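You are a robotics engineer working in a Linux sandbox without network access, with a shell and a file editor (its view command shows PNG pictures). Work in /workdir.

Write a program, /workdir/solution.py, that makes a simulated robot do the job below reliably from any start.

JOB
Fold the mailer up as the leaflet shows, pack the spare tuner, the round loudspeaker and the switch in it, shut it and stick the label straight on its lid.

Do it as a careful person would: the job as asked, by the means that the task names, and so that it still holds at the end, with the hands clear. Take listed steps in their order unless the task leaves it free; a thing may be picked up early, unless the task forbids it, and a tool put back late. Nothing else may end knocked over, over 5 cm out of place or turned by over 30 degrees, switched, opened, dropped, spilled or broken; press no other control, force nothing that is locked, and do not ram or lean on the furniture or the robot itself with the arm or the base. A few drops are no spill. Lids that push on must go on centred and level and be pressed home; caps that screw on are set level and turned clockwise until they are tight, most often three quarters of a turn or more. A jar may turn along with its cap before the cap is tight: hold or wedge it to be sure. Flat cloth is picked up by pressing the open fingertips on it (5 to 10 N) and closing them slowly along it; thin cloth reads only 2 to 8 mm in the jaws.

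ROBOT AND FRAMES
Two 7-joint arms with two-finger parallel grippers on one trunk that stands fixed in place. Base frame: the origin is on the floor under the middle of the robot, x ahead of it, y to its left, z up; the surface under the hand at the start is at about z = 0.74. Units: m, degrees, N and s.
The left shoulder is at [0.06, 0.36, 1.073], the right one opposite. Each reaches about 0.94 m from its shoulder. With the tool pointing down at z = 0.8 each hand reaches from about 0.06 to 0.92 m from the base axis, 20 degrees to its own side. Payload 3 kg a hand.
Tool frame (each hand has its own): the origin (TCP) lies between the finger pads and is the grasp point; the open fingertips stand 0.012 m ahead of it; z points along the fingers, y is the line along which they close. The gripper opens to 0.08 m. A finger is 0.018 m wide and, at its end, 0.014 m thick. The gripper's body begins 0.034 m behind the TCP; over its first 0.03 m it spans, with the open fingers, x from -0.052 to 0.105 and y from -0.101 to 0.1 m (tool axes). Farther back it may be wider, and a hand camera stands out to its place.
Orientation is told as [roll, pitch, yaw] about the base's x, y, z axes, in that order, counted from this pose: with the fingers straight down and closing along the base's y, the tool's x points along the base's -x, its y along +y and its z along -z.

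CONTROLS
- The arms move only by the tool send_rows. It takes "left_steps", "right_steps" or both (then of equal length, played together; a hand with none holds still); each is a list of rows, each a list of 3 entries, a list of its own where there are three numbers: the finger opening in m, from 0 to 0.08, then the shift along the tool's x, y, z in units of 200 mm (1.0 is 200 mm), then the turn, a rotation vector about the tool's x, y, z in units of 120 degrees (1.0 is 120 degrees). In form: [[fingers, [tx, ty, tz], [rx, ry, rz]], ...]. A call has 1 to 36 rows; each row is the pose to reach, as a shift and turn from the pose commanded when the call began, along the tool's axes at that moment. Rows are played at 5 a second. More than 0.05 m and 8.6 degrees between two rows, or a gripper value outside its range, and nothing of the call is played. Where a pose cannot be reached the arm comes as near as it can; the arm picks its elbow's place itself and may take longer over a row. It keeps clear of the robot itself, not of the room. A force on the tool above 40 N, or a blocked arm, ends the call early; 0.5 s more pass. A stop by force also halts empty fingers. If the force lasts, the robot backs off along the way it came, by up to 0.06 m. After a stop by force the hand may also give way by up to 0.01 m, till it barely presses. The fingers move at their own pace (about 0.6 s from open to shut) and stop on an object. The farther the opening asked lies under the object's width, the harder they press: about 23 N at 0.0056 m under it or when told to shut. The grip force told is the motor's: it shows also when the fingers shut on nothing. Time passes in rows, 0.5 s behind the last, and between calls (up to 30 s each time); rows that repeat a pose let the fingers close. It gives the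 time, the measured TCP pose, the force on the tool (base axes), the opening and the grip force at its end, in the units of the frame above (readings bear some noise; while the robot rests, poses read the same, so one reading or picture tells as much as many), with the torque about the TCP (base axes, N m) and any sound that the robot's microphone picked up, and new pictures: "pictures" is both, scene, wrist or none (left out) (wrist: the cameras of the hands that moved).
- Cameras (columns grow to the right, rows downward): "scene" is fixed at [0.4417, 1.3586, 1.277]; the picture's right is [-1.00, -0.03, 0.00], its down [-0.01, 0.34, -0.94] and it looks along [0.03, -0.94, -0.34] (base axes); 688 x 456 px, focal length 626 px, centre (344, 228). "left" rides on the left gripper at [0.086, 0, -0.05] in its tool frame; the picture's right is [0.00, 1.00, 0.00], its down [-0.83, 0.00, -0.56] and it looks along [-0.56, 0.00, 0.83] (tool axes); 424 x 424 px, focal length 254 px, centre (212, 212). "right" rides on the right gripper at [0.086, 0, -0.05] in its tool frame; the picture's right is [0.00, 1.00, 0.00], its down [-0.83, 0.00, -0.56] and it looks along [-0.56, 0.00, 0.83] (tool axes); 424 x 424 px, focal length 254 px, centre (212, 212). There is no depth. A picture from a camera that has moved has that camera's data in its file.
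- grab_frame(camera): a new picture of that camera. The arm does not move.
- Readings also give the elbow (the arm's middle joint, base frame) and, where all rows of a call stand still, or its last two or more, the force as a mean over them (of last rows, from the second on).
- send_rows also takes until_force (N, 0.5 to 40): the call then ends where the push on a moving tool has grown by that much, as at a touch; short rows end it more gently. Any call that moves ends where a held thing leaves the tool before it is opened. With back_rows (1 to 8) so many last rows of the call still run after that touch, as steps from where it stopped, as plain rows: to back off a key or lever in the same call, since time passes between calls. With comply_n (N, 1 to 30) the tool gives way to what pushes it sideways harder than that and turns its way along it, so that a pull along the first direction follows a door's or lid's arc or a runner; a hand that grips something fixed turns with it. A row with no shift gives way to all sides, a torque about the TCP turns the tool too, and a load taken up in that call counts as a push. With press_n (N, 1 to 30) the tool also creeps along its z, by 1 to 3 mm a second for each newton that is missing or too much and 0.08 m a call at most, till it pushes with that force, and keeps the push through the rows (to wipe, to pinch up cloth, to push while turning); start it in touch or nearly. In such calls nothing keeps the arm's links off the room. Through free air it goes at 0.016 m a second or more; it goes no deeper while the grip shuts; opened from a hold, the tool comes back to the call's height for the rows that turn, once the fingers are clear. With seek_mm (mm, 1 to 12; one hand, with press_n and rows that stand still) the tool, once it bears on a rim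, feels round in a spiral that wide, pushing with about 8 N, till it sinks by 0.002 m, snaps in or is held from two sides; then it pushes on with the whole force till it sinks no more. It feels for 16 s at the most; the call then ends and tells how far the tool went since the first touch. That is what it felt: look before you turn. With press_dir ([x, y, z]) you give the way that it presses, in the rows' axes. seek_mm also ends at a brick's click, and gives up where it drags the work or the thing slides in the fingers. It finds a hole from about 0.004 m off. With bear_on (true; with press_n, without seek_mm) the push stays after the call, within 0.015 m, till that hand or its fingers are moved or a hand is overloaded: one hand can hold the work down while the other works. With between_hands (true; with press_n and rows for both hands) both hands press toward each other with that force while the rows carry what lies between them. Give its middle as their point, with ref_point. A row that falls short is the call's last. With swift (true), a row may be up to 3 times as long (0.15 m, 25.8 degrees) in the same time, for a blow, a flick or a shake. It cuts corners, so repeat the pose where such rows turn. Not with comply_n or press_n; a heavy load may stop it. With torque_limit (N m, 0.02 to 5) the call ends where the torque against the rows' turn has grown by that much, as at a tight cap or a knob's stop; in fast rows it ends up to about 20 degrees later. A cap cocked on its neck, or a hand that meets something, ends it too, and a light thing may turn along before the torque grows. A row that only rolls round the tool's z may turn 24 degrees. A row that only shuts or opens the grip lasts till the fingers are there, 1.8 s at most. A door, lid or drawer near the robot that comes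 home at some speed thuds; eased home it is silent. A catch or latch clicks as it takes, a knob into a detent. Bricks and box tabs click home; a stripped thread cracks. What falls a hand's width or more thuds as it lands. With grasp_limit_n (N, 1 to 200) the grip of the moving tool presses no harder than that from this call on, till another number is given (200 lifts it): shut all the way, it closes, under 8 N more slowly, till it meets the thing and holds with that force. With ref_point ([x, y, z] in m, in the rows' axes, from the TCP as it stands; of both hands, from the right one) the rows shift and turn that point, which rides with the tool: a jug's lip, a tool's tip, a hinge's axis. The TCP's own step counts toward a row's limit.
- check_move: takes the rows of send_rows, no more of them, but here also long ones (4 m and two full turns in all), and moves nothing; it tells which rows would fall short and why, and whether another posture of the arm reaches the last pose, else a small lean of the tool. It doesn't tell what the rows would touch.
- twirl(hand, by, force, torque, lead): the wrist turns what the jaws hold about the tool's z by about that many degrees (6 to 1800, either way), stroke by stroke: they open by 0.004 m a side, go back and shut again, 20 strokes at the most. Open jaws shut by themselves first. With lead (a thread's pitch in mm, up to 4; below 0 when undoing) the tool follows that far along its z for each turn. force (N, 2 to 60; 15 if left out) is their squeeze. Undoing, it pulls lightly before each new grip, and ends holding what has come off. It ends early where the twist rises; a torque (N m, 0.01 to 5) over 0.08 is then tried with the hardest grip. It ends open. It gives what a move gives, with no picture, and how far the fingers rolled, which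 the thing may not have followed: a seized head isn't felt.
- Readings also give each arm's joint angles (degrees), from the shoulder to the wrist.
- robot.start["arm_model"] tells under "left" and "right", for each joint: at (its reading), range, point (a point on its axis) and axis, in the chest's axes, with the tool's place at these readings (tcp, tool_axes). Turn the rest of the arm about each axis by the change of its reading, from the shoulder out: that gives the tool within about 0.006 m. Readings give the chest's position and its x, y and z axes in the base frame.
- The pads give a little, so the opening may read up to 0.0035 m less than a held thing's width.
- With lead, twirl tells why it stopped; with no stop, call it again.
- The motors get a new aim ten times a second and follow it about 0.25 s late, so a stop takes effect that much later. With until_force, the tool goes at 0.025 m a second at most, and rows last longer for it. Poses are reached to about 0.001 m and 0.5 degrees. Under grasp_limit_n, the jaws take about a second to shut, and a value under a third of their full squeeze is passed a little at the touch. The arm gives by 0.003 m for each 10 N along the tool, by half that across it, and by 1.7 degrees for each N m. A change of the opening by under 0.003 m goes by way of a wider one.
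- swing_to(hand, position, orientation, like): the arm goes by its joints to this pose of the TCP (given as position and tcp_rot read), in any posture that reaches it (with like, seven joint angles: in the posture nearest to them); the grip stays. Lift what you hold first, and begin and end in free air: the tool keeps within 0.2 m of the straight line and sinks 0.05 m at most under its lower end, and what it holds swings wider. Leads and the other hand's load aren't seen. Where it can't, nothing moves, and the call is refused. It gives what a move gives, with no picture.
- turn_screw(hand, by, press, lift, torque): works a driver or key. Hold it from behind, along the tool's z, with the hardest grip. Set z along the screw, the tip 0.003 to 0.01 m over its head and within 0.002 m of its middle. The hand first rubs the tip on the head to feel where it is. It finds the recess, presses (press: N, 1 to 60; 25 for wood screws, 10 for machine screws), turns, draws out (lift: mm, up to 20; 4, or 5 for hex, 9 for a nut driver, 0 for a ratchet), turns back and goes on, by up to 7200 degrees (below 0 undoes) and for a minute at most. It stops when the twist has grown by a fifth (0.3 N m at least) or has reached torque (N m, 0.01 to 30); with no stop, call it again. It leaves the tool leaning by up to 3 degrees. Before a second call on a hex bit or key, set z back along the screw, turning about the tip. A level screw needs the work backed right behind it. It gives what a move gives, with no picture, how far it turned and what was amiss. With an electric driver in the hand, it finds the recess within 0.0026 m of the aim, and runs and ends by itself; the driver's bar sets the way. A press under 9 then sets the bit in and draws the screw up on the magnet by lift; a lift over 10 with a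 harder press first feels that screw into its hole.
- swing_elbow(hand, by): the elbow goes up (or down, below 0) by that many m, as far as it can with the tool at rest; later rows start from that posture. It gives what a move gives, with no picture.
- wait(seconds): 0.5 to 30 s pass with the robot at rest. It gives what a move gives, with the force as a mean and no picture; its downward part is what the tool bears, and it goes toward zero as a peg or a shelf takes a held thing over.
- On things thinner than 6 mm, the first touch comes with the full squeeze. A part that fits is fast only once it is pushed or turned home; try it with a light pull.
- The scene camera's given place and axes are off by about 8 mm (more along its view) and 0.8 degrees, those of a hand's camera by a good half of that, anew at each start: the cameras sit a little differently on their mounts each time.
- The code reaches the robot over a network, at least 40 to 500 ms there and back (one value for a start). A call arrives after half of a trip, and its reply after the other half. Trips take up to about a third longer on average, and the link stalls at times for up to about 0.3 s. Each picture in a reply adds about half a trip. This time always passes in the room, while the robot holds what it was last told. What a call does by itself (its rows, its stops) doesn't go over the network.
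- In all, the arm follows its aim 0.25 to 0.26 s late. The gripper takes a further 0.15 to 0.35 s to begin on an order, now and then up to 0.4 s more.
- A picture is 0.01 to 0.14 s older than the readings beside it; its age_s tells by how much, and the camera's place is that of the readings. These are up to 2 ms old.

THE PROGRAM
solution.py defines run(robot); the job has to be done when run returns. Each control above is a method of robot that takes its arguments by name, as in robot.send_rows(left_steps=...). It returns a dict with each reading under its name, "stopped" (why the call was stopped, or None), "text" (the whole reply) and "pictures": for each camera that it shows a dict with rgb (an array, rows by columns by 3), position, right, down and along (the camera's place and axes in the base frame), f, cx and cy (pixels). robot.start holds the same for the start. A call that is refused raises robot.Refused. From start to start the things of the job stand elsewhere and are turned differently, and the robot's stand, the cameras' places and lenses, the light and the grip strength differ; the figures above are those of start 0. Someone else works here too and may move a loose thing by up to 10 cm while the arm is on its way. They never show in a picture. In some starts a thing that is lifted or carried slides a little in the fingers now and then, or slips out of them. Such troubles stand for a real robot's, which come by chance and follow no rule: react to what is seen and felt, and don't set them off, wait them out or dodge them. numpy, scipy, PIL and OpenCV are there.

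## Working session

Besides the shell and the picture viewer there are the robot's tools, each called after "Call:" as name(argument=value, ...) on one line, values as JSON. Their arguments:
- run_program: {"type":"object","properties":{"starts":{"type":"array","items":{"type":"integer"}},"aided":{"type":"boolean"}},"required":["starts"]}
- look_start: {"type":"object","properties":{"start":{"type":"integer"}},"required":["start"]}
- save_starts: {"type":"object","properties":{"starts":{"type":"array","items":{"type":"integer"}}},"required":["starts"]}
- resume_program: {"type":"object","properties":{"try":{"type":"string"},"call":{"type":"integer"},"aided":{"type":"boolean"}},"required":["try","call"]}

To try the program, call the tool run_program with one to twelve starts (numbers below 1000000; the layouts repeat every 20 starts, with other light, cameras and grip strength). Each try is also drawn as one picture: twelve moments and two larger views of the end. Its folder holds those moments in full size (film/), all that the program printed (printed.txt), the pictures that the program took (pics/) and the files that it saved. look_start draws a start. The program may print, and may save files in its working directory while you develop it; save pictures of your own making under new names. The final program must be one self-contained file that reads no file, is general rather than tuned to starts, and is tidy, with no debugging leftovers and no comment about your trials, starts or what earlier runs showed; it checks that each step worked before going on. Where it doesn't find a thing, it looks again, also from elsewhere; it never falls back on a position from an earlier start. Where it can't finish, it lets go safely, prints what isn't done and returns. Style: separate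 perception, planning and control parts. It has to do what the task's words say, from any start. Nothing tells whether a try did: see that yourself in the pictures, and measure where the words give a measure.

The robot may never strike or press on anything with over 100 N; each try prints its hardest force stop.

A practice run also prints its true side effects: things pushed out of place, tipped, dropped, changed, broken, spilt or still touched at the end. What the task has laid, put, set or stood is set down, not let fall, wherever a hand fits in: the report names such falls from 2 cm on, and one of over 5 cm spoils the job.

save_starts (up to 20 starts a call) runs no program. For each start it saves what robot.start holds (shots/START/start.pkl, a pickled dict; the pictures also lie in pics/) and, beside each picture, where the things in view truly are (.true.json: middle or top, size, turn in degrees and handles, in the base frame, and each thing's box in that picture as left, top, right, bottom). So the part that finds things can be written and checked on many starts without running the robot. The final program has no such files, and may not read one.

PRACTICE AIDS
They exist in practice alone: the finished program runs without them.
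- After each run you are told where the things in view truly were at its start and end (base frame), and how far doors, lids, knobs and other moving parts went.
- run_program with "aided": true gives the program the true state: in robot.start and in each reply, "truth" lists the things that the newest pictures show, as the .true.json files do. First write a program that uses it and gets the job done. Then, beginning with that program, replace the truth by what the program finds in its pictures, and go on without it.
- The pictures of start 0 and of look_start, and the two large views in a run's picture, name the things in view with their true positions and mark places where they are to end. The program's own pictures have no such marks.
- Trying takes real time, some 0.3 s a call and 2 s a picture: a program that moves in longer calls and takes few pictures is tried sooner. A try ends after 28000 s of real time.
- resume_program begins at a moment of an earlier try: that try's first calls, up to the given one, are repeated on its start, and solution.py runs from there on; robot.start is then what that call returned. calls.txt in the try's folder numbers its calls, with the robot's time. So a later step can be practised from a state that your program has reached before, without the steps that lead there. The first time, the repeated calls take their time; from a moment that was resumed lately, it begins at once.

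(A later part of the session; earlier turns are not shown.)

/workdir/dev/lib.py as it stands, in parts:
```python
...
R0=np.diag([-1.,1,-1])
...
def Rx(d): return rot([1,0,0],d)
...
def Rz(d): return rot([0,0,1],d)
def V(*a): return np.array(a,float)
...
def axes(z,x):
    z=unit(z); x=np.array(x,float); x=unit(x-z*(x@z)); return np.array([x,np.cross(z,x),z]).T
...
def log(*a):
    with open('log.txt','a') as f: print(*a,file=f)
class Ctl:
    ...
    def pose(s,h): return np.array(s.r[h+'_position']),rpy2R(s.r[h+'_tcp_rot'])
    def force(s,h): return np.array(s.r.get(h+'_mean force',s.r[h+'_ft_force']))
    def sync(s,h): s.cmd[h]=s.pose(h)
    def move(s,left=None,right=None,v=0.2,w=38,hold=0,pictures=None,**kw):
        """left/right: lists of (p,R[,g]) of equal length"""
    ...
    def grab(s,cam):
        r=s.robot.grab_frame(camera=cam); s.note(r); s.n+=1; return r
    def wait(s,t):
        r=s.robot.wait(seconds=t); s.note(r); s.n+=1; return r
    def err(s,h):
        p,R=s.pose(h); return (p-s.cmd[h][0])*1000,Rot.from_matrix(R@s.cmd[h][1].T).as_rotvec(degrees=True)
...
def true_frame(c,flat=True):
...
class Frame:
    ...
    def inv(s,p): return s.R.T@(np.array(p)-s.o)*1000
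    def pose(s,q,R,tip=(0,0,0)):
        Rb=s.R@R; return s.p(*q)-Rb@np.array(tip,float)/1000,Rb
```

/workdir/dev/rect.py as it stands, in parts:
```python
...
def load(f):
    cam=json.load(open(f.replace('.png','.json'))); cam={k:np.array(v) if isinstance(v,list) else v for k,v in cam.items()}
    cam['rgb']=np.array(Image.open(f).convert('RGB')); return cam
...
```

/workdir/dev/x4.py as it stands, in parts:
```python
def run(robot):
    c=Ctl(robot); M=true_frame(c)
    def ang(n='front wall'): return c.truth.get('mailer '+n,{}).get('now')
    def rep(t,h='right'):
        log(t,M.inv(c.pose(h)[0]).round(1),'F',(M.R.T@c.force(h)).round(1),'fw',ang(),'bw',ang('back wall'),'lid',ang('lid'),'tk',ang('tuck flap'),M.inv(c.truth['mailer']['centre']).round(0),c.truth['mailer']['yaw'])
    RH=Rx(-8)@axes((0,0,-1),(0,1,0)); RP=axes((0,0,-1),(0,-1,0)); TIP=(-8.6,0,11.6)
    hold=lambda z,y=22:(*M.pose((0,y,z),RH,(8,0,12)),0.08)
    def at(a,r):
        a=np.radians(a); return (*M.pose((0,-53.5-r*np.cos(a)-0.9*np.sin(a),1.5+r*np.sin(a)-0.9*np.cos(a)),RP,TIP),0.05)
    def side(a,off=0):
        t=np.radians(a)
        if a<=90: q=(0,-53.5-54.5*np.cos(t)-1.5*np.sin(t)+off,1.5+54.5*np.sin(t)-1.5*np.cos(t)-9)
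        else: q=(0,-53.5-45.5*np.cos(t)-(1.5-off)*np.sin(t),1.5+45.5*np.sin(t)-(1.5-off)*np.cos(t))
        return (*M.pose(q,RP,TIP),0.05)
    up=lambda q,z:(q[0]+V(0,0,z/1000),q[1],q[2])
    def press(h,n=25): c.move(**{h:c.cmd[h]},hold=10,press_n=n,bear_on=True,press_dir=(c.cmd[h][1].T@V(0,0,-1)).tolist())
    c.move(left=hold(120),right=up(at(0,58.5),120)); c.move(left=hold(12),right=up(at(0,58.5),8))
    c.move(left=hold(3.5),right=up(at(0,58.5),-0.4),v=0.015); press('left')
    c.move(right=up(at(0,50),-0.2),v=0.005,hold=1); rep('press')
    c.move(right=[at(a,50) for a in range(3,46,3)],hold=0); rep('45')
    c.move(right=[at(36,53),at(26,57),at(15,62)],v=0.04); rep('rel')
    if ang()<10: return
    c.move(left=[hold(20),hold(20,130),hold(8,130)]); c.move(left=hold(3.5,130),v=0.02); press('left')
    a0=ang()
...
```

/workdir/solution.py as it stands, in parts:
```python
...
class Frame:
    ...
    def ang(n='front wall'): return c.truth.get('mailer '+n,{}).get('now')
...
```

```bash
cd /workdir && cat $(ls -d runs/* | tail -1)/log.txt | cut -c1-330
```

```text
press [  -0.3 -116.9   12.3] F [  1.6 -16.    3. ] fw 0.0 bw 0.0 lid -0.0 tk -0.0 [ 0. -0.  1.] -15.0
45 [  -0.7 -103.2   49. ] F [  0.3 -16.8   7.7] fw 39.1 bw 0.0 lid -0.0 tk -0.0 [1. 1. 1.] -15.0
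rel [  -0.4 -121.8   28.8] F [-0.3  0.5 -1.4] fw 15.4 bw 0.0 lid -0.0 tk -0.0 [1. 1. 1.] -15.0
seat [   0.1 -114.7   18. ] F [-0.2 -5.4  0.2] fw 15.8 bw -0.1 lid 0.1 tk 0.1 [1. 1. 2.] -15.0
45 [   0.1 -101.6   42.4] F [ 1.6 -8.2  2.2] fw 43.9 bw 0.3 lid 0.1 tk 0.1 [1. 1. 2.] -15.0
  rel [   0.4 -115.4   18.1] F [-0.6 -0.2 -0.2] fw 19.7 bw 0.1 lid 0.1 tk 0.1 [1. 1. 2.] -15.0
70 [ -0.3 -81.8  55.3] F [ 1.7 -4.6  1.3] fw 67.4 bw 1.9 lid 0.1 tk 0.1 [1. 1. 3.] -15.0
  rel [  -0.3 -110.2   33. ] F [0.2 0.1 0. ] fw 33.4 bw 0.1 lid 0.1 tk 0.1 [1. 1. 2.] -15.0
90 [  0.1 -62.5  58.5] F [ 0.3 -3.9  1.5] fw 89.5 bw 0.6 lid 0.1 tk 0.1 [1. 1. 2.] -15.0
  rel [   0.5 -102.6   41.2] F [-0.7  0.4  0. ] fw 45.6 bw 0.1 lid 0.1 tk 0.1 [1. 1. 2.] -15.0
110 [  0.7 -47.2  55.7] F [ 1.3 -3.7  1.5] fw 110.3 bw 0.2 lid 0.1 tk 0.1 [1. 1. 2.] -15.0
  rel [ -0.7 -92.5  49. ] F [ 0.1  0.7 -0.8] fw 57.0 bw -0.0 lid 0.1 tk 0.1 [1. 1. 2.] -15.0
130 [ -0.4 -32.9  47.6] F [ 0.  -4.2  0.7] fw 134.1 bw 2.8 lid 0.1 tk 0.1 [1. 1. 4.] -15.0
  rel [ -0.8 -81.8  54.5] F [-0.7  0.2  0. ] fw 69.9 bw 0.3 lid 0.1 tk 0.1 [1. 1. 2.] -15.0
145 [  0.2 -28.7  40.1] F [  0.3 -15.3   8.4] fw 142.1 bw -0.1 lid 0.1 tk 0.1 [2. 2. 1.] -15.0
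  rel [ -0.3 -73.8  57.4] F [ 0.8  0.  -1.3] fw 77.5 bw -0.1 lid 0.1 tk 0.1 [2. 2. 2.] -15.0
  # 25 stopped in row 12 (right hand): the force on the tool passed its limit at 44 N (the readings are from after the stop); the commanded pose is now the measured one
  STOP call 25 stopped in row 12 (right hand): the force on the tool passed its limit at 44 N (the readings are from after the stop); the commanded pose is now the measured one
160 [ -0.  -25.   43.6] F [ 1.3 -0.9  6. ] fw 136.2 bw -0.0 lid 0.0 tk 0.2 [3. 9. 1.] -15.0
  rel [  0.3 -65.2  57. ] F [-0.5 -0.   0.2] fw 79.6 bw -0.0 lid 0.0 tk 0.2 [3. 9. 1.] -15.0
10s [ -0.3 -73.5  57.3] F [-0.1  0.  -0. ] fw 79.3 bw -0.0 lid 0.0 tk 0.2 [3. 9. 2.] -15.0
```

```bash
cd /workdir && python - <<'E'
s=open('dev/x4.py').read()
a=s.index("    a=a0\n")
s=s[:a]+"""    a=a0
    for th,T in ((90,0),(90,20),(128,0),(128,0),(128,25)):
        c.move(right=[side(x,2) for x in list(np.arange(a,th,8))+[th]],v=0.08,hold=1); rep(th)
        if T: c.wait(T); rep('held')
        b=th*0.5-5
        c.move(right=[side(x,-1) for x in list(np.arange(th,b,-8))+[b]],v=0.08,hold=1); rep('  rel'); a=b
    c.move(right=up(side(60,-8),60),left=hold(100,130)); c.grab('scene')
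    M=Frame(c.truth['mailer']['centre'],M.yaw)
    RH2=axes((0,0,-1),(0,-1,0)); RB=axes((0,0,-1),(0,1,0))
    h2=lambda z,y=-8:(*M.pose((0,y,z),RH2,(0,0,12)),0.08)
    def bk(a,r):
        a=np.radians(a); return (*M.pose((0,53.5+r*np.cos(a)+1.3*np.sin(a),1.5+r*np.sin(a)-1.3*np.cos(a)),RB,(-8.6,0,12)),0.05)
    c.move(left=[up(bk(0,211),100),up(bk(0,211),8)],right=[h2(100),h2(10)])
    c.move(left=up(bk(0,211),-0.6),right=h2(3.5),v=0.015); press('right')
    c.move(left=up(bk(0,204),-0.4),v=0.005,hold=1); rep('press','left')
    c.move(left=[bk(a,204-a*0.15) for a in range(1,11)],hold=0); rep('10','left')
    c.move(left=[bk(a,202) for a in range(12,41,2)],hold=0); rep('40','left')
    c.move(left=[bk(a,201) for a in range(43,77,3)],hold=0,pictures='scene'); rep('76','left')
    c.move(right=[h2(30),h2(90,-30),h2(120,-220)]); rep('free','left')
    for t0,t1 in ((80,100),(104,120),(124,140),(143,152)):
        c.move(left=[bk(a,200) for a in range(t0,t1+1,3)],hold=0,pictures='scene'); rep(t1,'left')
    c.move(left=[bk(a,203) for a in range(148,70,-4)]+[bk(70,230)],pictures='scene'); rep('rel','left')
"""
open('dev/x4.py','w').write(s)
E
cat dev/lib.py dev/x4.py > solution.py
```

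```text
(no output)
```

Call:
run_program(starts=[16], aided=true)

```text
start 16: the program ran to its end; ended at 137 s after 38 calls; force stops 2, the hardest at 40 N; side effects: none; picture: runs/019_start16/film.png
truly, at the start (base frame, m): mailer middle [0.436, -0.097, 0.741], turned -15.0 degrees; spare tuner middle [0.423, 0.311, 0.753], turned -158.0 degrees; mailer inside top [0.437, -0.093, 0.743], turned -15.0 degrees; round loudspeaker middle [0.495, 0.346, 0.757], turned 112.0 degrees; switch middle [0.569, 0.377, 0.755], turned 112.0 degrees; label middle [0.436, -0.42, 0.815], turned -99.0 degrees; mailer right outer wall middle [0.553, -0.127, 0.741], turned to -0.0 degrees (shut 90.0, open 0.0); mailer right wall top middle [0.583, -0.135, 0.741], turned to 0.0 degrees (shut 90.0, open 0.0); mailer right front ear middle [0.525, -0.203, 0.741], turned to -0.0 degrees (shut 90.0, open 0.0); mailer right inner wall middle [0.612, -0.143, 0.741], turned to 0.0 degrees (shut 90.0, open 0.0); mailer right back ear middle [0.566, -0.048, 0.741], turned to 0.0 degrees (shut 90.0, open 0.0); mailer front wall middle [0.415, -0.175, 0.741], turned to 0.0 degrees (shut 90.0, open 0.0); mailer back wall middle [0.456, -0.018, 0.741], turned to -0.0 degrees (shut 90.0, open 0.0); order board middle [0.495, 0.346, 0.743], turned 112.0 degrees; mailer right lid wing middle [0.575, 0.033, 0.741], turned to 0.0 degrees (shut 90.0, open 0.0); mailer tuck flap middle [0.496, 0.132, 0.741], turned to -0.0 degrees (shut 90.0, open 0.0)
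truly, at the end (base frame, m): mailer middle [0.437, -0.096, 0.741], turned -15.0 degrees; spare tuner middle [0.423, 0.311, 0.753], turned -158.0 degrees; mailer inside top [0.438, -0.092, 0.743], turned -15.0 degrees; round loudspeaker middle [0.495, 0.346, 0.757], turned 112.0 degrees; switch middle [0.569, 0.377, 0.755], turned 112.0 degrees; label middle [0.436, -0.42, 0.815], turned -99.0 degrees; label feeder middle [0.486, -0.427, 0.777], turned -99.0 degrees; mailer front wall middle [0.422, -0.154, 0.768], turned to 76.6 degrees (shut 90.0, open 0.0); mailer right front ear middle [0.531, -0.182, 0.767], turned to 0.0 degrees (shut 90.0, open 0.0); mailer left front ear middle [0.312, -0.125, 0.767], turned to 0.0 degrees (shut 90.0, open 0.0); mailer lid middle [0.478, 0.059, 0.741], turned to -0.0 degrees (shut 90.0, open 0.0); mailer back wall middle [0.458, -0.017, 0.741], turned to 0.0 degrees (shut 90.0, open 0.0); mailer tuck flap middle [0.497, 0.132, 0.742], turned to 0.0 degrees (shut 90.0, open 0.0); mailer right lid wing middle [0.577, 0.034, 0.742], turned to 0.4 degrees (shut 90.0, open 0.0); mailer left lid wing middle [0.379, 0.086, 0.742], turned to 0.7 degrees (shut 90.0, open 0.0); mailer right back ear middle [0.567, -0.048, 0.742], turned to 0.2 degrees (shut 90.0, open 0.0)
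truly, parts that move: mailer right outer wall turns from 90 (shut) to 0 (open) degrees: -0 at the start, -0 to -0 on the way, 0 at the end; mailer right wall top turns from 90 (shut) to 0 (open) degrees: 0 at the start, 0 to 0 on the way, 0 at the end; mailer right front ear turns from 90 (shut) to 0 (open) degrees: -0 at the start, -0 to -0 on the way, 0 at the end; mailer right inner wall turns from 90 (shut) to 0 (open) degrees: 0 at the start, 0 to 0 on the way, -0 at the end; mailer right back ear turns from 90 (shut) to 0 (open) degrees: 0 at the start, 0 to 0.2 on the way, 0.2 at the end; mailer front wall turns from 90 (shut) to 0 (open) degrees: 0 at the start, 0 to 131 on the way, 76.6 at the end; mailer back wall turns from 90 (shut) to 0 (open) degrees: -0 at the start, -0.1 to 2.1 on the way, 0 at the end; mailer right lid wing turns from 90 (shut) to 0 (open) degrees: 0 at the start, 0 to 0.4 on the way, 0.4 at the end
```

```bash
cd /workdir && cat $(ls -d runs/* | tail -1)/log.txt | cut -c1-330
```

```text
  # 3 stopped in row 3 (right hand): the force on the tool passed its limit at 40 N (the readings are from after the stop); the commanded pose is now the measured one
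  STOP call 3 stopped in row 3 (right hand): the force on the tool passed its limit at 40 N (the readings are from after the stop); the commanded pose is now the measured one
press [   0.6 -116.7   12.3] F [  3.2 -14.6   0.8] fw -0.0 bw 0.0 lid -0.0 tk -0.0 [ 0. -0.  1.] -15.0
45 [ -0.4 -97.5  47.9] F [ 0.1  1.2 -0.7] fw 11.8 bw 0.0 lid -0.0 tk -0.0 [0. 1. 1.] -15.0
rel [   0.1 -122.3   29.1] F [ 0.3 -0.   0.8] fw 11.8 bw 0.0 lid -0.0 tk -0.0 [1. 0. 1.] -15.0
seat [  -0.4 -115.5   14.6] F [ 1.1 -2.1 -0.4] fw 12.0 bw -0.1 lid 0.1 tk 0.0 [0. 1. 2.] -15.0
90 [ -0.8 -62.7  60. ] F [ 1.5 -4.2  1.3] fw 89.5 bw 0.5 lid 0.1 tk 0.0 [0. 1. 2.] -15.0
  rel [   0.1 -105.9   38.1] F [ 0.1  0.7 -0.5] fw 44.2 bw 0.0 lid 0.1 tk 0.0 [0. 1. 2.] -15.0
90 [ -0.8 -62.3  59.8] F [-0.1 -4.3  1.1] fw 88.6 bw 2.1 lid 0.1 tk 0.0 [0. 1. 4.] -15.0
held [ -0.7 -62.2  59.8] F [ 0.6 -3.4  1. ] fw 88.7 bw 2.1 lid 0.1 tk 0.0 [0. 1. 4.] -15.0
  rel [  -0.2 -106.6   39.1] F [-0.2 -0.1 -0.4] fw 51.0 bw 0.1 lid 0.1 tk 0.0 [0. 1. 2.] -15.0
128 [ -0.5 -32.7  48.9] F [ 0.2 -2.7  1.1] fw 131.0 bw -0.1 lid 0.1 tk 0.0 [1. 1. 1.] -15.0
  rel [ -0.2 -93.1  50.7] F [-0.   1.2  0.2] fw 66.8 bw 0.0 lid 0.1 tk 0.0 [1. 1. 2.] -15.0
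128 [  0.2 -34.7  48.6] F [ 0.9 -3.6  2.2] fw 129.6 bw -0.1 lid 0.1 tk 0.0 [1. 1. 1.] -15.0
  rel [ -0.5 -93.1  50.1] F [-0.5  0.2 -0.1] fw 69.9 bw -0.1 lid 0.1 tk 0.0 [1. 1. 2.] -15.0
128 [ -0.2 -34.7  49.6] F [-0.3 -2.4  1.5] fw 129.0 bw 0.3 lid 0.1 tk 0.0 [1. 1. 2.] -15.0
held [ -0.1 -33.5  49.5] F [ 0.2 -2.   1.6] fw 130.0 bw -0.1 lid 0.1 tk 0.0 [1. 1. 1.] -15.0
  rel [ -0.5 -92.   49.5] F [-0.1 -0.4 -0.5] fw 76.7 bw 0.1 lid 0.1 tk 0.0 [1. 1. 2.] -15.0
press [ -0.2 272.   12.3] F [-6.8 16.1 31.3] fw 76.6 bw 0.0 lid 0.0 tk 0.0 [0. 0. 1.] -15.0
  # 30 stopped in row 3 (left hand): the force on the tool passed its limit at 40 N (the readings are from after the stop); the commanded pose is now the measured one
  STOP call 30 stopped in row 3 (left hand): the force on the tool passed its limit at 40 N (the readings are from after the stop); the commanded pose is now the measured one
10 [ -0.  271.6  12.3] F [-2.6  2.6  6.9] fw 76.6 bw 0.0 lid 0.0 tk 0.0 [0. 0. 1.] -15.0
40 [ -0.2 217.  142. ] F [-0.3  0.3  0. ] fw 76.6 bw -0.0 lid 0.0 tk 0.0 [0. 0. 1.] -15.0
76 [  0.  113.4 208.2] F [-0.3 -0.2 -1.4] fw 76.6 bw 0.0 lid 0.0 tk 0.0 [0. 0. 1.] -15.0
free [  0.1 113.4 208. ] F [-0.1 -0.   0.5] fw 76.6 bw 0.0 lid -0.0 tk 0.0 [0. 0. 1.] -15.0
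100 [  1.6  36.9 210.9] F [-0.   0.5  0.4] fw 76.6 bw 0.0 lid -0.0 tk 0.0 [0. 0. 1.] -15.0
120 [  1.5 -34.  187.9] F [-0.3  0.7 -0.3] fw 76.6 bw 0.0 lid -0.0 tk 0.0 [0. 0. 1.] -15.0
140 [ -0.  -89.  144.8] F [0.2 0.1 0.6] fw 76.6 bw 0.0 lid -0.0 tk 0.0 [0. 0. 1.] -15.0
152 [   0.3 -116.1  108.4] F [ 0.2 -0.   0.1] fw 76.6 bw 0.0 lid -0.0 tk 0.0 [0. 0. 1.] -15.0
rel [  1.  143.3 229.6] F [-0.1  1.2 -0.2] fw 76.6 bw 0.0 lid -0.0 tk 0.0 [0. 0. 1.] -15.0
```

```bash
cd /workdir && sed -n '3,6p;27,31p' runs/019_start16/joints.txt; python -c "
import pickle
s=pickle.load(open('shots/16/start.pkl','rb'))
print([k for k in s]); print(s['text'][-900:])"
```

```text
[2, [0.4378, -0.0833, 0.7673], [-0.1, -8.1, -104.8], [30.5, 36.6, 16.8, 121.1, -8.3, 19.8, -53.3], [0.407, -0.2135, 0.76], [0.2, -0.1, 75.5], [23.0, 19.1, 0.2, 157.1, 1.5, 3.9, -53.9]]
[3, [0.4384, -0.0819, 0.7568], [-0.1, -8.0, -104.8], [30.8, 38.0, 16.3, 120.7, -8.7, 18.9, -53.2], [0.407, -0.2135, 0.7524], [0.1, -0.1, 75.5], [23.0, 20.7, 0.2, 156.7, 1.5, 2.6, -53.8]]
[4, [0.439, -0.0825, 0.756], [0.0, -7.9, -104.8], [31.1, 38.2, 16.0, 120.4, -9.0, 18.8, -53.0], [0.4067, -0.2133, 0.7527], [0.1, -0.1, 75.5], [22.9, 20.7, 0.2, 156.7, 1.5, 2.6, -53.8]]
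[5, [0.4393, -0.0821, 0.756], [0.0, -7.8, -105.0], [31.1, 38.2, 15.9, 120.4, -9.1, 19.0, -53.1], [0.4068, -0.2099, 0.7523], [0.1, 0.3, 75.2], [24.4, 20.8, -0.6, 156.3, 1.5, 3.2, -52.8]]
[27, [0.5055, 0.1672, 0.7523], [0.0, -0.1, -104.8], [9.1, 29.4, 10.9, 136.5, -20.1, 15.4, -66.8], [0.4346, -0.1042, 0.7569], [0.1, 0.1, 75.1], [33.3, 25.2, 0.7, 143.3, -1.5, 11.7, -39.6]]
[28, [0.5055, 0.1672, 0.7523], [0.0, -0.1, -104.8], [9.1, 29.5, 10.9, 136.5, -20.0, 15.5, -66.8], [0.4349, -0.1041, 0.755], [0.0, 0.0, 75.1], [33.2, 25.7, 0.8, 143.1, -1.6, 11.3, -39.6]]
[29, [0.5055, 0.1672, 0.7523], [0.0, 0.0, -104.8], [9.2, 29.4, 10.8, 136.4, -20.1, 15.5, -66.6], [0.435, -0.104, 0.755], [0.0, 0.0, 75.1], [33.2, 25.6, 0.8, 143.1, -1.6, 11.3, -39.6]]
[30, [0.5056, 0.1668, 0.7523], [0.0, 0.0, -104.8], [9.3, 29.3, 10.8, 136.5, -20.2, 15.5, -66.5], [0.4349, -0.1042, 0.7553], [0.0, 0.2, 75.0], [33.4, 25.5, 0.6, 143.2, -1.8, 11.4, -39.4]]
[31, [0.4916, 0.114, 0.882], [0.0, 0.0, -104.7], [6.2, 10.6, 22.8, 138.0, -7.7, 32.4, -69.6], [0.4363, -0.104, 0.7551], [0.0, 0.1, 75.1], [33.3, 25.5, 0.7, 143.1, -1.8, 11.5, -39.5]]
['stopped', 'text', 'clock', 'left_position', 'left_tcp_rot', 'left_ft_force', 'left_moment', 'left_gripper_width', 'left_gripper_force', 'left_joint angles', 'left_elbow', 'right_position', 'right_tcp_rot', 'right_ft_force', 'right_moment', 'right_gripper_width', 'right_gripper_force', 'right_joint angles', 'right_elbow', 'chest position', 'chest axes', 'pictures', 'arm_model']
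clock: 0.0
left_position: [0.5204, 0.262, 1.0853]
left_tcp_rot: [0.0, 0.0, 0.0]
left_ft_force: [-0.6, 0.2, 0.0]
left_moment: [-0.03, 0.05, -0.01]
left_gripper_width: 0.08
left_gripper_force: 0.1
left_joint angles: [5.9, -13.8, 5.7, 131.7, 1.5, 62.1, 10.8]
left_elbow: [0.0611, 0.351, 1.3988]
right_position: [0.5217, -0.1399, 1.0523]
right_tcp_rot: [0.0, 0.0, 0.0]
right_ft_force: [0.7, -0.8, -0.6]
right_moment: [-0.02, 0.0, -0.01]
right_gripper_width: 0.0799
right_gripper_force: 0.0
right_joint angles: [20.4, -4.9, 5.0, 127.3, 0.5, 57.7, 25.1]
right_elbow: [0.1098, -0.333, 1.3947]
chest position: [-0.0001, -0.0001, 1.0729]
chest axes: [[1.0, -0.0002, 0.0], [0.0002, 1.0, 0.0], [0.0, 0.0, 1.0]]
```

```bash
cd /workdir && cat > dev/x6.py <<'E'
def run(robot):
    c=Ctl(robot); R=Rz(-105)@R0; p=V(0.50,0.185,0.752)
    def rep(t):
        e,r=c.err('left'); log(t,'err',e.round(1),r.round(1),'F',c.force('left').round(1),'M',c.r['left_moment'],'z',c.pose('left')[0][2])
    go=lambda d,v=0.005:c.move(left=(p+V(*d)/1000,R,0.05),v=v,hold=2)
    go((0,0,100),0.2); go((0,0,5),0.2); rep('5')
    for z in (1,0,-0.5,-1): go((0,0,z)); rep(z)
    c.wait(4); rep('wait')
    for z in (-2,-4): go((0,0,z)); rep(z)
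    c.wait(4); rep('wait')
    for d in ((0,-1),(0,1),(1,0),(-1,0)):
        go((0,0,3)); go((0,0,-0.5)); rep('on')
        for k in (2,4): go((d[0]*k,d[1]*k,-0.5)); rep((d[0]*k,d[1]*k))
        go((d[0]*k,d[1]*k,3))
E
cat dev/lib.py dev/x6.py > solution.py
```

```text
(no output)
```

Call:
run_program(starts=[16])

```text
start 16: the program ran to its end; ended at 60 s after 30 calls; force stops 0; side effects: none; picture: runs/020_start16/film.png
truly, at the start (base frame, m): mailer middle [0.436, -0.097, 0.741], turned -15.0 degrees; spare tuner middle [0.423, 0.311, 0.753], turned -158.0 degrees; mailer inside top [0.437, -0.093, 0.743], turned -15.0 degrees; round loudspeaker middle [0.495, 0.346, 0.757], turned 112.0 degrees; switch middle [0.569, 0.377, 0.755], turned 112.0 degrees; label middle [0.436, -0.42, 0.815], turned -99.0 degrees; mailer right outer wall middle [0.553, -0.127, 0.741], turned to -0.0 degrees (shut 90.0, open 0.0); mailer right wall top middle [0.583, -0.135, 0.741], turned to 0.0 degrees (shut 90.0, open 0.0); mailer right front ear middle [0.525, -0.203, 0.741], turned to -0.0 degrees (shut 90.0, open 0.0); mailer right inner wall middle [0.612, -0.143, 0.741], turned to 0.0 degrees (shut 90.0, open 0.0); mailer right back ear middle [0.566, -0.048, 0.741], turned to 0.0 degrees (shut 90.0, open 0.0); mailer front wall middle [0.415, -0.175, 0.741], turned to 0.0 degrees (shut 90.0, open 0.0); mailer back wall middle [0.456, -0.018, 0.741], turned to -0.0 degrees (shut 90.0, open 0.0); order board middle [0.495, 0.346, 0.743], turned 112.0 degrees; mailer right lid wing middle [0.575, 0.033, 0.741], turned to 0.0 degrees (shut 90.0, open 0.0); mailer tuck flap middle [0.496, 0.132, 0.741], turned to -0.0 degrees (shut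 90.0, open 0.0)
truly, at the end (base frame, m): mailer middle [0.436, -0.097, 0.741], turned -15.0 degrees; spare tuner middle [0.423, 0.311, 0.753], turned -158.0 degrees; mailer inside top [0.437, -0.093, 0.743], turned -15.0 degrees; round loudspeaker middle [0.495, 0.346, 0.757], turned 112.0 degrees; switch middle [0.569, 0.377, 0.755], turned 112.0 degrees; label middle [0.436, -0.42, 0.815], turned -99.0 degrees; mailer tuck flap middle [0.496, 0.132, 0.741], turned to -0.0 degrees (shut 90.0, open 0.0); mailer lid middle [0.476, 0.058, 0.741], turned to -0.0 degrees (shut 90.0, open 0.0); mailer left lid wing middle [0.378, 0.085, 0.741], turned to 0.0 degrees (shut 90.0, open 0.0); order board middle [0.495, 0.346, 0.743], turned 112.0 degrees; mailer right lid wing middle [0.575, 0.033, 0.741], turned to 0.0 degrees (shut 90.0, open 0.0); mailer back wall middle [0.456, -0.018, 0.741], turned to -0.0 degrees (shut 90.0, open 0.0); mailer left back ear middle [0.346, 0.009, 0.741], turned to 0.0 degrees (shut 90.0, open 0.0); mailer right back ear middle [0.566, -0.048, 0.741], turned to 0.0 degrees (shut 90.0, open 0.0); mailer left outer wall middle [0.319, -0.066, 0.741], turned to -0.0 degrees (shut 90.0, open 0.0); mailer right outer wall middle [0.553, -0.127, 0.741], turned to -0.0 degrees (shut 90.0, open 0.0)
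truly, parts that move: mailer right outer wall turns from 90 (shut) to 0 (open) degrees: -0 at the start, -0 to -0 on the way, -0 at the end; mailer right wall top turns from 90 (shut) to 0 (open) degrees: 0 at the start, 0 to 0 on the way, 0 at the end; mailer right front ear turns from 90 (shut) to 0 (open) degrees: -0 at the start, -0 to -0 on the way, -0 at the end; mailer right inner wall turns from 90 (shut) to 0 (open) degrees: 0 at the start, 0 to 0 on the way, 0 at the end; mailer right back ear turns from 90 (shut) to 0 (open) degrees: 0 at the start, 0 to 0 on the way, 0 at the end; mailer front wall turns from 90 (shut) to 0 (open) degrees: 0 at the start, 0 to 0 on the way, 0 at the end; mailer back wall turns from 90 (shut) to 0 (open) degrees: -0 at the start, -0 to -0 on the way, -0 at the end; mailer right lid wing turns from 90 (shut) to 0 (open) degrees: 0 at the start, 0 to 0 on the way, 0 at the end
```

```bash
cd /workdir && cat $(ls -d runs/* | tail -1)/log.txt | cut -c1-330
```

```text
5 err [-2.6  0.3  1.1] [-0.1  0.1 -0.2] F [ 0.1  0.  -0.6] M [-0.02, 0.0, 0.02] z 0.7581
1 err [-0.4 -0.1  0.1] [-0.1  0.1 -0.2] F [ 0.3 -0.2 -0.2] M [-0.01, 0.0, 0.02] z 0.7531
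0 err [-0.3 -0.1  0.7] [-0.1  0.1 -0.2] F [ 0.1 -0.1  0.3] M [0.02, 0.0, -0.03] z 0.7527
-0.5 err [ 0.  -0.1  0.8] [-0.1  0.  -0.2] F [-0.3  0.2  1.4] M [-0.01, -0.08, 0.03] z 0.7523
-1 err [ 0.  -0.1  1.3] [-0.1  0.  -0.2] F [0.1 0.1 1.3] M [0.0, -0.05, -0.03] z 0.7523
wait err [ 0.  -0.1  1.3] [-0.1  0.  -0.2] F [0.3 0.2 1.6] M [0.0, -0.03, -0.02] z 0.7523
-2 err [ 0.  -0.1  2.3] [ 0.   0.  -0.2] F [-1.4  0.5  5.1] M [0.09, -0.04, -0.01] z 0.7523
-4 err [ 0.  -0.1  4.3] [ 0.   0.  -0.2] F [-3.2  1.3 10.7] M [0.01, -0.01, 0.0] z 0.7523
wait err [ 0.  -0.1  4.3] [ 0.   0.  -0.2] F [-3.1  1.5 10.6] M [0.09, 0.03, 0.05] z 0.7523
on err [0.7 0.2 0.9] [-0.1  0.  -0.1] F [0.  0.2 1.8] M [0.02, -0.04, 0.04] z 0.7524
(0, -2) err [ 0.2 -0.1  0.7] [-0.1  0.  -0.1] F [ 0.2 -0.4  0.6] M [-0.01, -0.01, -0.02] z 0.7522
(0, -4) err [1.  0.2 0.9] [ 0.   0.  -0.1] F [-0.1  1.6  2.6] M [0.07, 0.05, -0.04] z 0.7524
on err [0.4 0.5 0.8] [ 0.   0.  -0.1] F [ 0.  -0.   1.9] M [0.02, 0.02, 0.01] z 0.7523
(0, 2) err [0.2 0.4 0.8] [-0.1  0.  -0.1] F [-0.4 -1.8  3.3] M [0.04, 0.01, 0.03] z 0.7523
(0, 4) err [0.  0.4 0.9] [-0.1  0.  -0.1] F [-1.  -2.   3.4] M [-0.05, -0.07, -0.04] z 0.7524
on err [0.8 0.  0.7] [ 0.   0.  -0.1] F [-0.6 -0.1  2.7] M [0.03, 0.04, 0.02] z 0.7522
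(2, 0) err [-0.2 -0.3  0.8] [ 0.   0.  -0.1] F [ 0.1 -1.   2.8] M [0.03, 0.01, 0.02] z 0.7523
(4, 0) err [ 0.1 -0.5  0.8] [-0.1  0.  -0.1] F [0.2 0.4 0.4] M [0.06, 0.04, -0.03] z 0.7523
on err [ 0.3 -0.3  0.7] [0. 0. 0.] F [-0.1  0.5  2.1] M [0.04, 0.0, 0.0] z 0.7522
(-2, 0) err [0.5 0.  0.7] [ 0.   0.  -0.1] F [0.6 1.1 3.3] M [0.04, 0.09, -0.02] z 0.7522
(-4, 0) err [ 0.  -0.1  0.8] [ 0.   0.  -0.1] F [0.1 0.7 3.2] M [0.01, 0.0, 0.03] z 0.7523
```

```bash
cd /workdir && sed -n '22,27p' runs/019_start16/calls.txt; python - <<'E'
s=open('dev/x4.py').read()
a=s.index("    RH=Rx(-8)"); b=s.index("    M=Frame(c.truth['mailer']['centre'],M.yaw)")
s=s[:a]+"    up=lambda q,z:(q[0]+V(0,0,z/1000),q[1],q[2])\n"+s[b:]
s=s.replace("c=Ctl(robot); M=true_frame(c)","c=Ctl(robot); c.grab('scene'); M=Frame((0.4365,-0.0962),-14.8)").replace("    M=Frame(c.truth['mailer']['centre'],M.yaw)\n","")
s=s.replace("c.move(left=up(bk(0,211),-0.6),right=h2(3.5),v=0.015); press('right')","c.move(left=up(bk(0,211),-0.8),right=h2(-4),v=0.008); rep('hold')")
open('dev/x7.py','w').write(s)
E
cat dev/lib.py dev/x7.py > solution.py
```

```text
22 98.8 s wait
23 101.7 s send_rows
24 103.0 s send_rows
25 103.2 s grab_frame
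26 105.4 s send_rows
27 106.7 s send_rows
```

Call:
resume_program(try="runs/019_start16", call=24, aided=true)

```text
start 16: the program ran to its end; ended at 134 s after 13 calls; force stops 0; side effects: none; picture: runs/021_start16/film.png
truly, at the start (base frame, m): mailer middle [0.436, -0.097, 0.741], turned -15.0 degrees; spare tuner middle [0.423, 0.311, 0.753], turned -158.0 degrees; mailer inside top [0.437, -0.093, 0.743], turned -15.0 degrees; round loudspeaker middle [0.495, 0.346, 0.757], turned 112.0 degrees; switch middle [0.569, 0.377, 0.755], turned 112.0 degrees; label middle [0.436, -0.42, 0.815], turned -99.0 degrees; mailer right outer wall middle [0.553, -0.127, 0.741], turned to -0.0 degrees (shut 90.0, open 0.0); mailer right wall top middle [0.583, -0.135, 0.741], turned to 0.0 degrees (shut 90.0, open 0.0); mailer right front ear middle [0.525, -0.203, 0.741], turned to -0.0 degrees (shut 90.0, open 0.0); mailer right inner wall middle [0.612, -0.143, 0.741], turned to 0.0 degrees (shut 90.0, open 0.0); mailer right back ear middle [0.566, -0.048, 0.741], turned to 0.0 degrees (shut 90.0, open 0.0); mailer front wall middle [0.415, -0.175, 0.741], turned to 0.0 degrees (shut 90.0, open 0.0); mailer back wall middle [0.456, -0.018, 0.741], turned to -0.0 degrees (shut 90.0, open 0.0); order board middle [0.495, 0.346, 0.743], turned 112.0 degrees; mailer right lid wing middle [0.575, 0.033, 0.741], turned to 0.0 degrees (shut 90.0, open 0.0); mailer tuck flap middle [0.496, 0.132, 0.741], turned to -0.0 degrees (shut 90.0, open 0.0)
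truly, at the end (base frame, m): mailer middle [0.438, -0.097, 0.742], turned -15.0 degrees; spare tuner middle [0.423, 0.311, 0.753], turned -158.0 degrees; mailer inside top [0.439, -0.093, 0.743], turned -15.0 degrees; round loudspeaker middle [0.495, 0.346, 0.757], turned 112.0 degrees; switch middle [0.569, 0.377, 0.755], turned 112.0 degrees; label middle [0.436, -0.42, 0.815], turned -99.0 degrees; label feeder middle [0.486, -0.427, 0.777], turned -99.0 degrees; mailer front wall middle [0.423, -0.155, 0.769], turned to 76.0 degrees (shut 90.0, open 0.0); mailer left front ear middle [0.313, -0.126, 0.768], turned to 0.0 degrees (shut 90.0, open 0.0); mailer right front ear middle [0.532, -0.184, 0.768], turned to 0.0 degrees (shut 90.0, open 0.0); mailer lid middle [0.48, 0.058, 0.743], turned to 1.9 degrees (shut 90.0, open 0.0); mailer back wall middle [0.459, -0.019, 0.741], turned to 0.4 degrees (shut 90.0, open 0.0); mailer tuck flap middle [0.499, 0.131, 0.746], turned to 0.3 degrees (shut 90.0, open 0.0); mailer right lid wing middle [0.578, 0.032, 0.743], turned to 0.2 degrees (shut 90.0, open 0.0); mailer left lid wing middle [0.381, 0.085, 0.744], turned to 1.0 degrees (shut 90.0, open 0.0); mailer right back ear middle [0.568, -0.05, 0.742], turned to 0.1 degrees (shut 90.0, open 0.0)
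truly, parts that move: mailer right outer wall turns from 90 (shut) to 0 (open) degrees: -0 at the start, -0 to -0 on the way, 0 at the end; mailer right wall top turns from 90 (shut) to 0 (open) degrees: 0 at the start, 0 to 0 on the way, -0 at the end; mailer right front ear turns from 90 (shut) to 0 (open) degrees: -0 at the start, -0 to -0 on the way, 0 at the end; mailer right inner wall turns from 90 (shut) to 0 (open) degrees: 0 at the start, 0 to 0 on the way, -0 at the end; mailer right back ear turns from 90 (shut) to 0 (open) degrees: 0 at the start, 0 to 0.1 on the way, 0.1 at the end; mailer front wall turns from 90 (shut) to 0 (open) degrees: 0 at the start, 0 to 131.8 on the way, 76 at the end; mailer back wall turns from 90 (shut) to 0 (open) degrees: -0 at the start, -0.1 to 5 on the way, 0.4 at the end; mailer right lid wing turns from 90 (shut) to 0 (open) degrees: 0 at the start, 0 to 0.2 on the way, 0.2 at the end
```

```bash
cd /workdir && cat $(ls -d runs/* | tail -1)/log.txt | cut -c1-330
```

```text
hold [ 2.9 -7.5 15.5] F [-5.4 -0.7 13.5] fw 76.0 bw 0.0 lid -0.0 tk 0.1 [1. 1. 1.] -15.0
press [  2.4 269.7  12.4] F [-0.5  3.5 -0.5] fw 76.0 bw 0.0 lid 0.0 tk 0.0 [ 2. -0.  1.] -15.0
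10 [  2.8 266.1  48.6] F [-0.3  7.   1.2] fw 76.0 bw 5.0 lid 6.5 tk 1.3 [ 2. -0.  1.] -15.0
40 [  1.6 218.  142.7] F [0.7 0.3 0.8] fw 76.0 bw 0.5 lid 1.9 tk 0.3 [ 2. -0.  1.] -15.0
76 [  2.4 115.5 209.2] F [-1.3  1.1  0.3] fw 76.0 bw 0.5 lid 1.9 tk 0.3 [ 2. -0.  1.] -15.0
free [  2.7 115.8 209.2] F [ 1.1 -1.1 -0.4] fw 76.0 bw 0.4 lid 1.9 tk 0.3 [ 2. -0.  2.] -15.0
100 [  3.6  39.3 212.7] F [-0.3 -0.1  0.1] fw 76.0 bw 0.4 lid 1.9 tk 0.3 [ 2. -0.  2.] -15.0
120 [  4.7 -31.4 189.5] F [ 0.5 -0.4 -0.5] fw 76.0 bw 0.4 lid 1.9 tk 0.3 [ 2. -0.  2.] -15.0
140 [  2.4 -86.5 146.4] F [ 0.4 -0.4 -0.1] fw 76.0 bw 0.4 lid 1.9 tk 0.3 [ 2. -0.  2.] -15.0
152 [   3.1 -114.6  109.9] F [ 1.  -0.2  0. ] fw 76.0 bw 0.4 lid 1.9 tk 0.3 [ 2. -0.  2.] -15.0
rel [  3.1 145.3 230.7] F [ 0.5 -0.3 -1.4] fw 76.0 bw 0.4 lid 1.9 tk 0.3 [ 2. -0.  2.] -15.0
```

```bash
cd /workdir && python - <<'E'
s=open('dev/x7.py').read()
s=s.replace("c.grab('scene'); M=","c.wait(1); c.sync('left'); c.sync('right'); c.grab('scene'); M=")
a=s.index("    c.move(left=[bk(a,204-a*0.15)")
s=s[:a]+"""    for a in list(range(1,13))+list(range(14,50,2)):
        c.move(left=bk(a,max(201,204-a*0.15)),v=0.018)
        t=np.radians(np.cumsum([ang('back wall'),ang('lid'),ang('tuck flap')])); e=V(53.5,1.5)+V(np.cos(t)@V(55,103.5,48),np.sin(t)@V(55,103.5,48))
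        q=M.inv(c.pose('left')[0])[1:]-V(8.6,12)-e; u=V(np.cos(t[2]),np.sin(t[2])); f=-(M.R.T@c.force('left'))[1:]
        log(a,ang('back wall'),ang('lid'),ang('tuck flap'),'along %.1f across %.1f N %.1f T %.1f'%(q@u,q@V(-u[1],u[0]),-f@u,f@V(-u[1],u[0])))
        if t[2]<np.radians(a-6): break
"""
s=s.replace("h2(-4)","h2(-6)")
open('dev/x8.py','w').write(s)
E
cat dev/lib.py dev/x8.py > solution.py
```

```text
(no output)
```

Call:
resume_program(try="runs/019_start16", call=24, aided=true)

```text
start 16: the program ran to its end; ended at 132 s after 26 calls; force stops 0; side effects: pc mailer is still touched; picture: runs/022_start16/film.png
truly, at the start (base frame, m): mailer middle [0.436, -0.097, 0.741], turned -15.0 degrees; spare tuner middle [0.423, 0.311, 0.753], turned -158.0 degrees; mailer inside top [0.437, -0.093, 0.743], turned -15.0 degrees; round loudspeaker middle [0.495, 0.346, 0.757], turned 112.0 degrees; switch middle [0.569, 0.377, 0.755], turned 112.0 degrees; label middle [0.436, -0.42, 0.815], turned -99.0 degrees; mailer right outer wall middle [0.553, -0.127, 0.741], turned to -0.0 degrees (shut 90.0, open 0.0); mailer right wall top middle [0.583, -0.135, 0.741], turned to 0.0 degrees (shut 90.0, open 0.0); mailer right front ear middle [0.525, -0.203, 0.741], turned to -0.0 degrees (shut 90.0, open 0.0); mailer right inner wall middle [0.612, -0.143, 0.741], turned to 0.0 degrees (shut 90.0, open 0.0); mailer right back ear middle [0.566, -0.048, 0.741], turned to 0.0 degrees (shut 90.0, open 0.0); mailer front wall middle [0.415, -0.175, 0.741], turned to 0.0 degrees (shut 90.0, open 0.0); mailer back wall middle [0.456, -0.018, 0.741], turned to -0.0 degrees (shut 90.0, open 0.0); order board middle [0.495, 0.346,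 0.743], turned 112.0 degrees; mailer right lid wing middle [0.575, 0.033, 0.741], turned to 0.0 degrees (shut 90.0, open 0.0); mailer tuck flap middle [0.496, 0.132, 0.741], turned to -0.0 degrees (shut 90.0, open 0.0)
truly, at the end (base frame, m): mailer middle [0.438, -0.097, 0.741], turned -15.0 degrees; spare tuner middle [0.423, 0.311, 0.753], turned -158.0 degrees; mailer inside top [0.439, -0.093, 0.743], turned -15.0 degrees; round loudspeaker middle [0.495, 0.346, 0.757], turned 112.0 degrees; switch middle [0.569, 0.377, 0.755], turned 112.0 degrees; label middle [0.436, -0.42, 0.815], turned -99.0 degrees; mailer front wall middle [0.423, -0.155, 0.768], turned to 76.0 degrees (shut 90.0, open 0.0); mailer back wall middle [0.459, -0.018, 0.742], turned to 0.2 degrees (shut 90.0, open 0.0); mailer tuck flap middle [0.499, 0.131, 0.747], turned to 0.2 degrees (shut 90.0, open 0.0); mailer right outer wall middle [0.555, -0.128, 0.742], turned to 0.0 degrees (shut 90.0, open 0.0); mailer left outer wall middle [0.321, -0.066, 0.742], turned to 0.0 degrees (shut 90.0, open 0.0); mailer right front ear middle [0.532, -0.184, 0.767], turned to 0.0 degrees (shut 90.0, open 0.0); mailer left front ear middle [0.313, -0.125, 0.767], turned to 0.0 degrees (shut 90.0, open 0.0); mailer lid middle [0.479, 0.058, 0.744], turned to 2.0 degrees (shut 90.0, open 0.0); mailer right back ear middle [0.568, -0.049, 0.742], turned to 0.1 degrees (shut 90.0, open 0.0); mailer left back ear middle [0.349, 0.009, 0.742], turned to 0.5 degrees (shut 90.0, open 0.0)
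truly, parts that move: mailer right outer wall turns from 90 (shut) to 0 (open) degrees: -0 at the start, -0 to -0 on the way, 0 at the end; mailer right wall top turns from 90 (shut) to 0 (open) degrees: 0 at the start, 0 to 0 on the way, 0 at the end; mailer right front ear turns from 90 (shut) to 0 (open) degrees: -0 at the start, -0 to -0 on the way, 0 at the end; mailer right inner wall turns from 90 (shut) to 0 (open) degrees: 0 at the start, 0 to 0 on the way, 0 at the end; mailer right back ear turns from 90 (shut) to 0 (open) degrees: 0 at the start, 0 to 0.1 on the way, 0.1 at the end; mailer front wall turns from 90 (shut) to 0 (open) degrees: 0 at the start, 0 to 76 on the way, 76 at the end; mailer back wall turns from 90 (shut) to 0 (open) degrees: -0 at the start, -0 to 12.4 on the way, 0.2 at the end; mailer right lid wing turns from 90 (shut) to 0 (open) degrees: 0 at the start, 0 to 0.2 on the way, 0.2 at the end
```

```bash
cd /workdir && cat $(ls -d runs/* | tail -1)/log.txt | cut -c1-330
```

```text
hold [ 3.  -7.8 15.1] F [-2.9 -4.3 19.9] fw 76.0 bw 0.0 lid -0.0 tk 0.1 [1. 1. 1.] -15.0
press [  1.4 270.   12.5] F [-0.4  3.1  0.1] fw 76.0 bw 0.0 lid -0.0 tk 0.1 [1. 1. 1.] -15.0
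1 0.6 0.6 0.1 along 1.4 across -0.7 N 4.5 T 0.3
2 1.2 1.3 0.1 along 1.5 across -1.1 N 4.4 T 0.2
3 1.9 1.8 0.1 along 1.4 across -0.9 N 3.5 T 0.7
4 2.1 2.2 0.1 along 1.5 across -1.0 N 5.0 T 0.7
5 2.8 3.1 0.1 along 1.3 across -0.8 N 6.1 T 0.0
6 3.0 3.7 0.1 along 1.2 across -0.9 N 7.8 T 1.2
7 3.5 4.4 0.3 along 1.2 across -0.7 N 6.8 T 0.1
8 3.8 5.4 0.8 along 1.1 across -0.8 N 8.6 T 1.2
9 4.3 6.2 1.3 along 1.2 across -0.8 N 9.1 T 1.0
10 4.8 6.7 1.6 along 1.1 across -1.1 N 8.2 T 1.3
11 5.0 7.5 2.0 along 1.1 across -0.7 N 9.5 T 1.2
12 5.3 8.5 2.7 along 1.1 across -1.2 N 9.8 T 1.3
14 6.1 9.6 3.3 along 1.1 across -1.2 N 9.7 T 1.3
16 6.4 11.0 4.3 along 1.0 across -0.5 N 8.7 T 0.5
18 7.7 11.9 4.6 along 1.3 across -0.8 N 7.5 T 1.7
20 8.5 13.6 5.9 along 1.1 across -0.7 N 9.0 T 2.7
22 9.7 14.4 6.1 along 1.2 across -0.7 N 7.8 T 2.0
24 11.0 15.0 6.1 along 1.1 across 0.2 N 7.4 T 1.8
26 11.0 17.5 6.6 along 1.2 across 0.0 N 6.8 T 2.5
28 12.4 18.2 6.6 along 1.3 across 1.3 N 3.7 T 2.3
30 0.2 2.0 0.2 along -25.9 across 96.0 N -1.0 T -0.2
```

```bash
cd /workdir && python -c "
import json,pickle
t=json.load(open('shots/16/pics/000_scene.true.json'))
print([k for k in t]); print([x['name'] for x in t['things']])
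print([x for x in t['things'] if 'now' in x][0])
s=pickle.load(open('shots/16/start.pkl','rb')); print(s['arm_model']['right'])
"; cat dev/mont.py
```

```text
['time_s', 'things']
['mailer', 'spare tuner', 'mailer inside', 'round loudspeaker', 'switch', 'label', 'mailer right outer wall', 'mailer right wall top', 'mailer right front ear', 'mailer right inner wall', 'mailer right back ear', 'mailer front wall', 'mailer back wall', 'order board', 'mailer right lid wing', 'mailer tuck flap']
{'name': 'mailer right outer wall', 'centre': [0.553, -0.127, 0.741], 'moves': 'turns', 'axis': [-0.25, -0.97, 0.0], 'pivot': [0.526, -0.12, 0.741], 'now': -0.0, 'shut_open': [90.0, 0.0], 'box': [313, 251, 357, 270]}
{'at': [20.37, -4.94, 5.05, 127.26, 0.51, 57.66, 25.13], 'range': [[-164.0, 164.0], [-99.0, 99.0], [-164.0, 164.0], [6.0, 174.0], [-164.0, 164.0], [-33.0, 179.0], [-209.0, 119.0]], 'point': [[0.06, -0.36, 0.0], [0.06, -0.36, 0.0], [0.0345, -0.3695, 0.3148], [0.1087, -0.3342, 0.3219], [0.4421, -0.177, 0.1862], [0.4421, -0.177, 0.1862], [0.5218, -0.1396, 0.0792]], 'axis': [[0.0, 0.0, 1.0], [-0.3482, 0.9374, 0.0], [-0.0808, -0.03, 0.9963], [-0.4289, 0.9033, -0.0076], [0.7649, 0.3587, -0.535], [-0.4246, 0.9054, 0.0], [0.0, 0.0, -1.0]], 'slides': [False, False, False, False, False, False, False], 'tcp': [0.5218, -0.1396, -0.0208], 'tool_axes': [[-1.0, 0.0001, 0.0], [0.0001, 1.0, 0.0], [0.0, 0.0, -1.0]]}
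import sys
from PIL import Image, ImageDraw
def mont(files,out,cols=3,scale=1.0,crop=None):
    ims=[Image.open(f).convert('RGB') for f in files]
    if crop: ims=[i.crop(crop) for i in ims]
    ims=[i.resize((int(i.width*scale),int(i.height*scale)),Image.LANCZOS) for i in ims]
    w=max(i.width for i in ims); h=max(i.height for i in ims); rows=(len(ims)+cols-1)//cols
    W=Image.new('RGB',(w*cols,h*rows))
    for k,i in enumerate(ims):
        ImageDraw.Draw(i).text((3,3),files[k].split('/')[-1],fill=(255,255,0))
        W.paste(i,((k%cols)*w,(k//cols)*h))
    W.save(out)
if __name__=='__main__':
    mont(sys.argv[4:],sys.argv[1],int(sys.argv[2]),float(sys.argv[3]))
```

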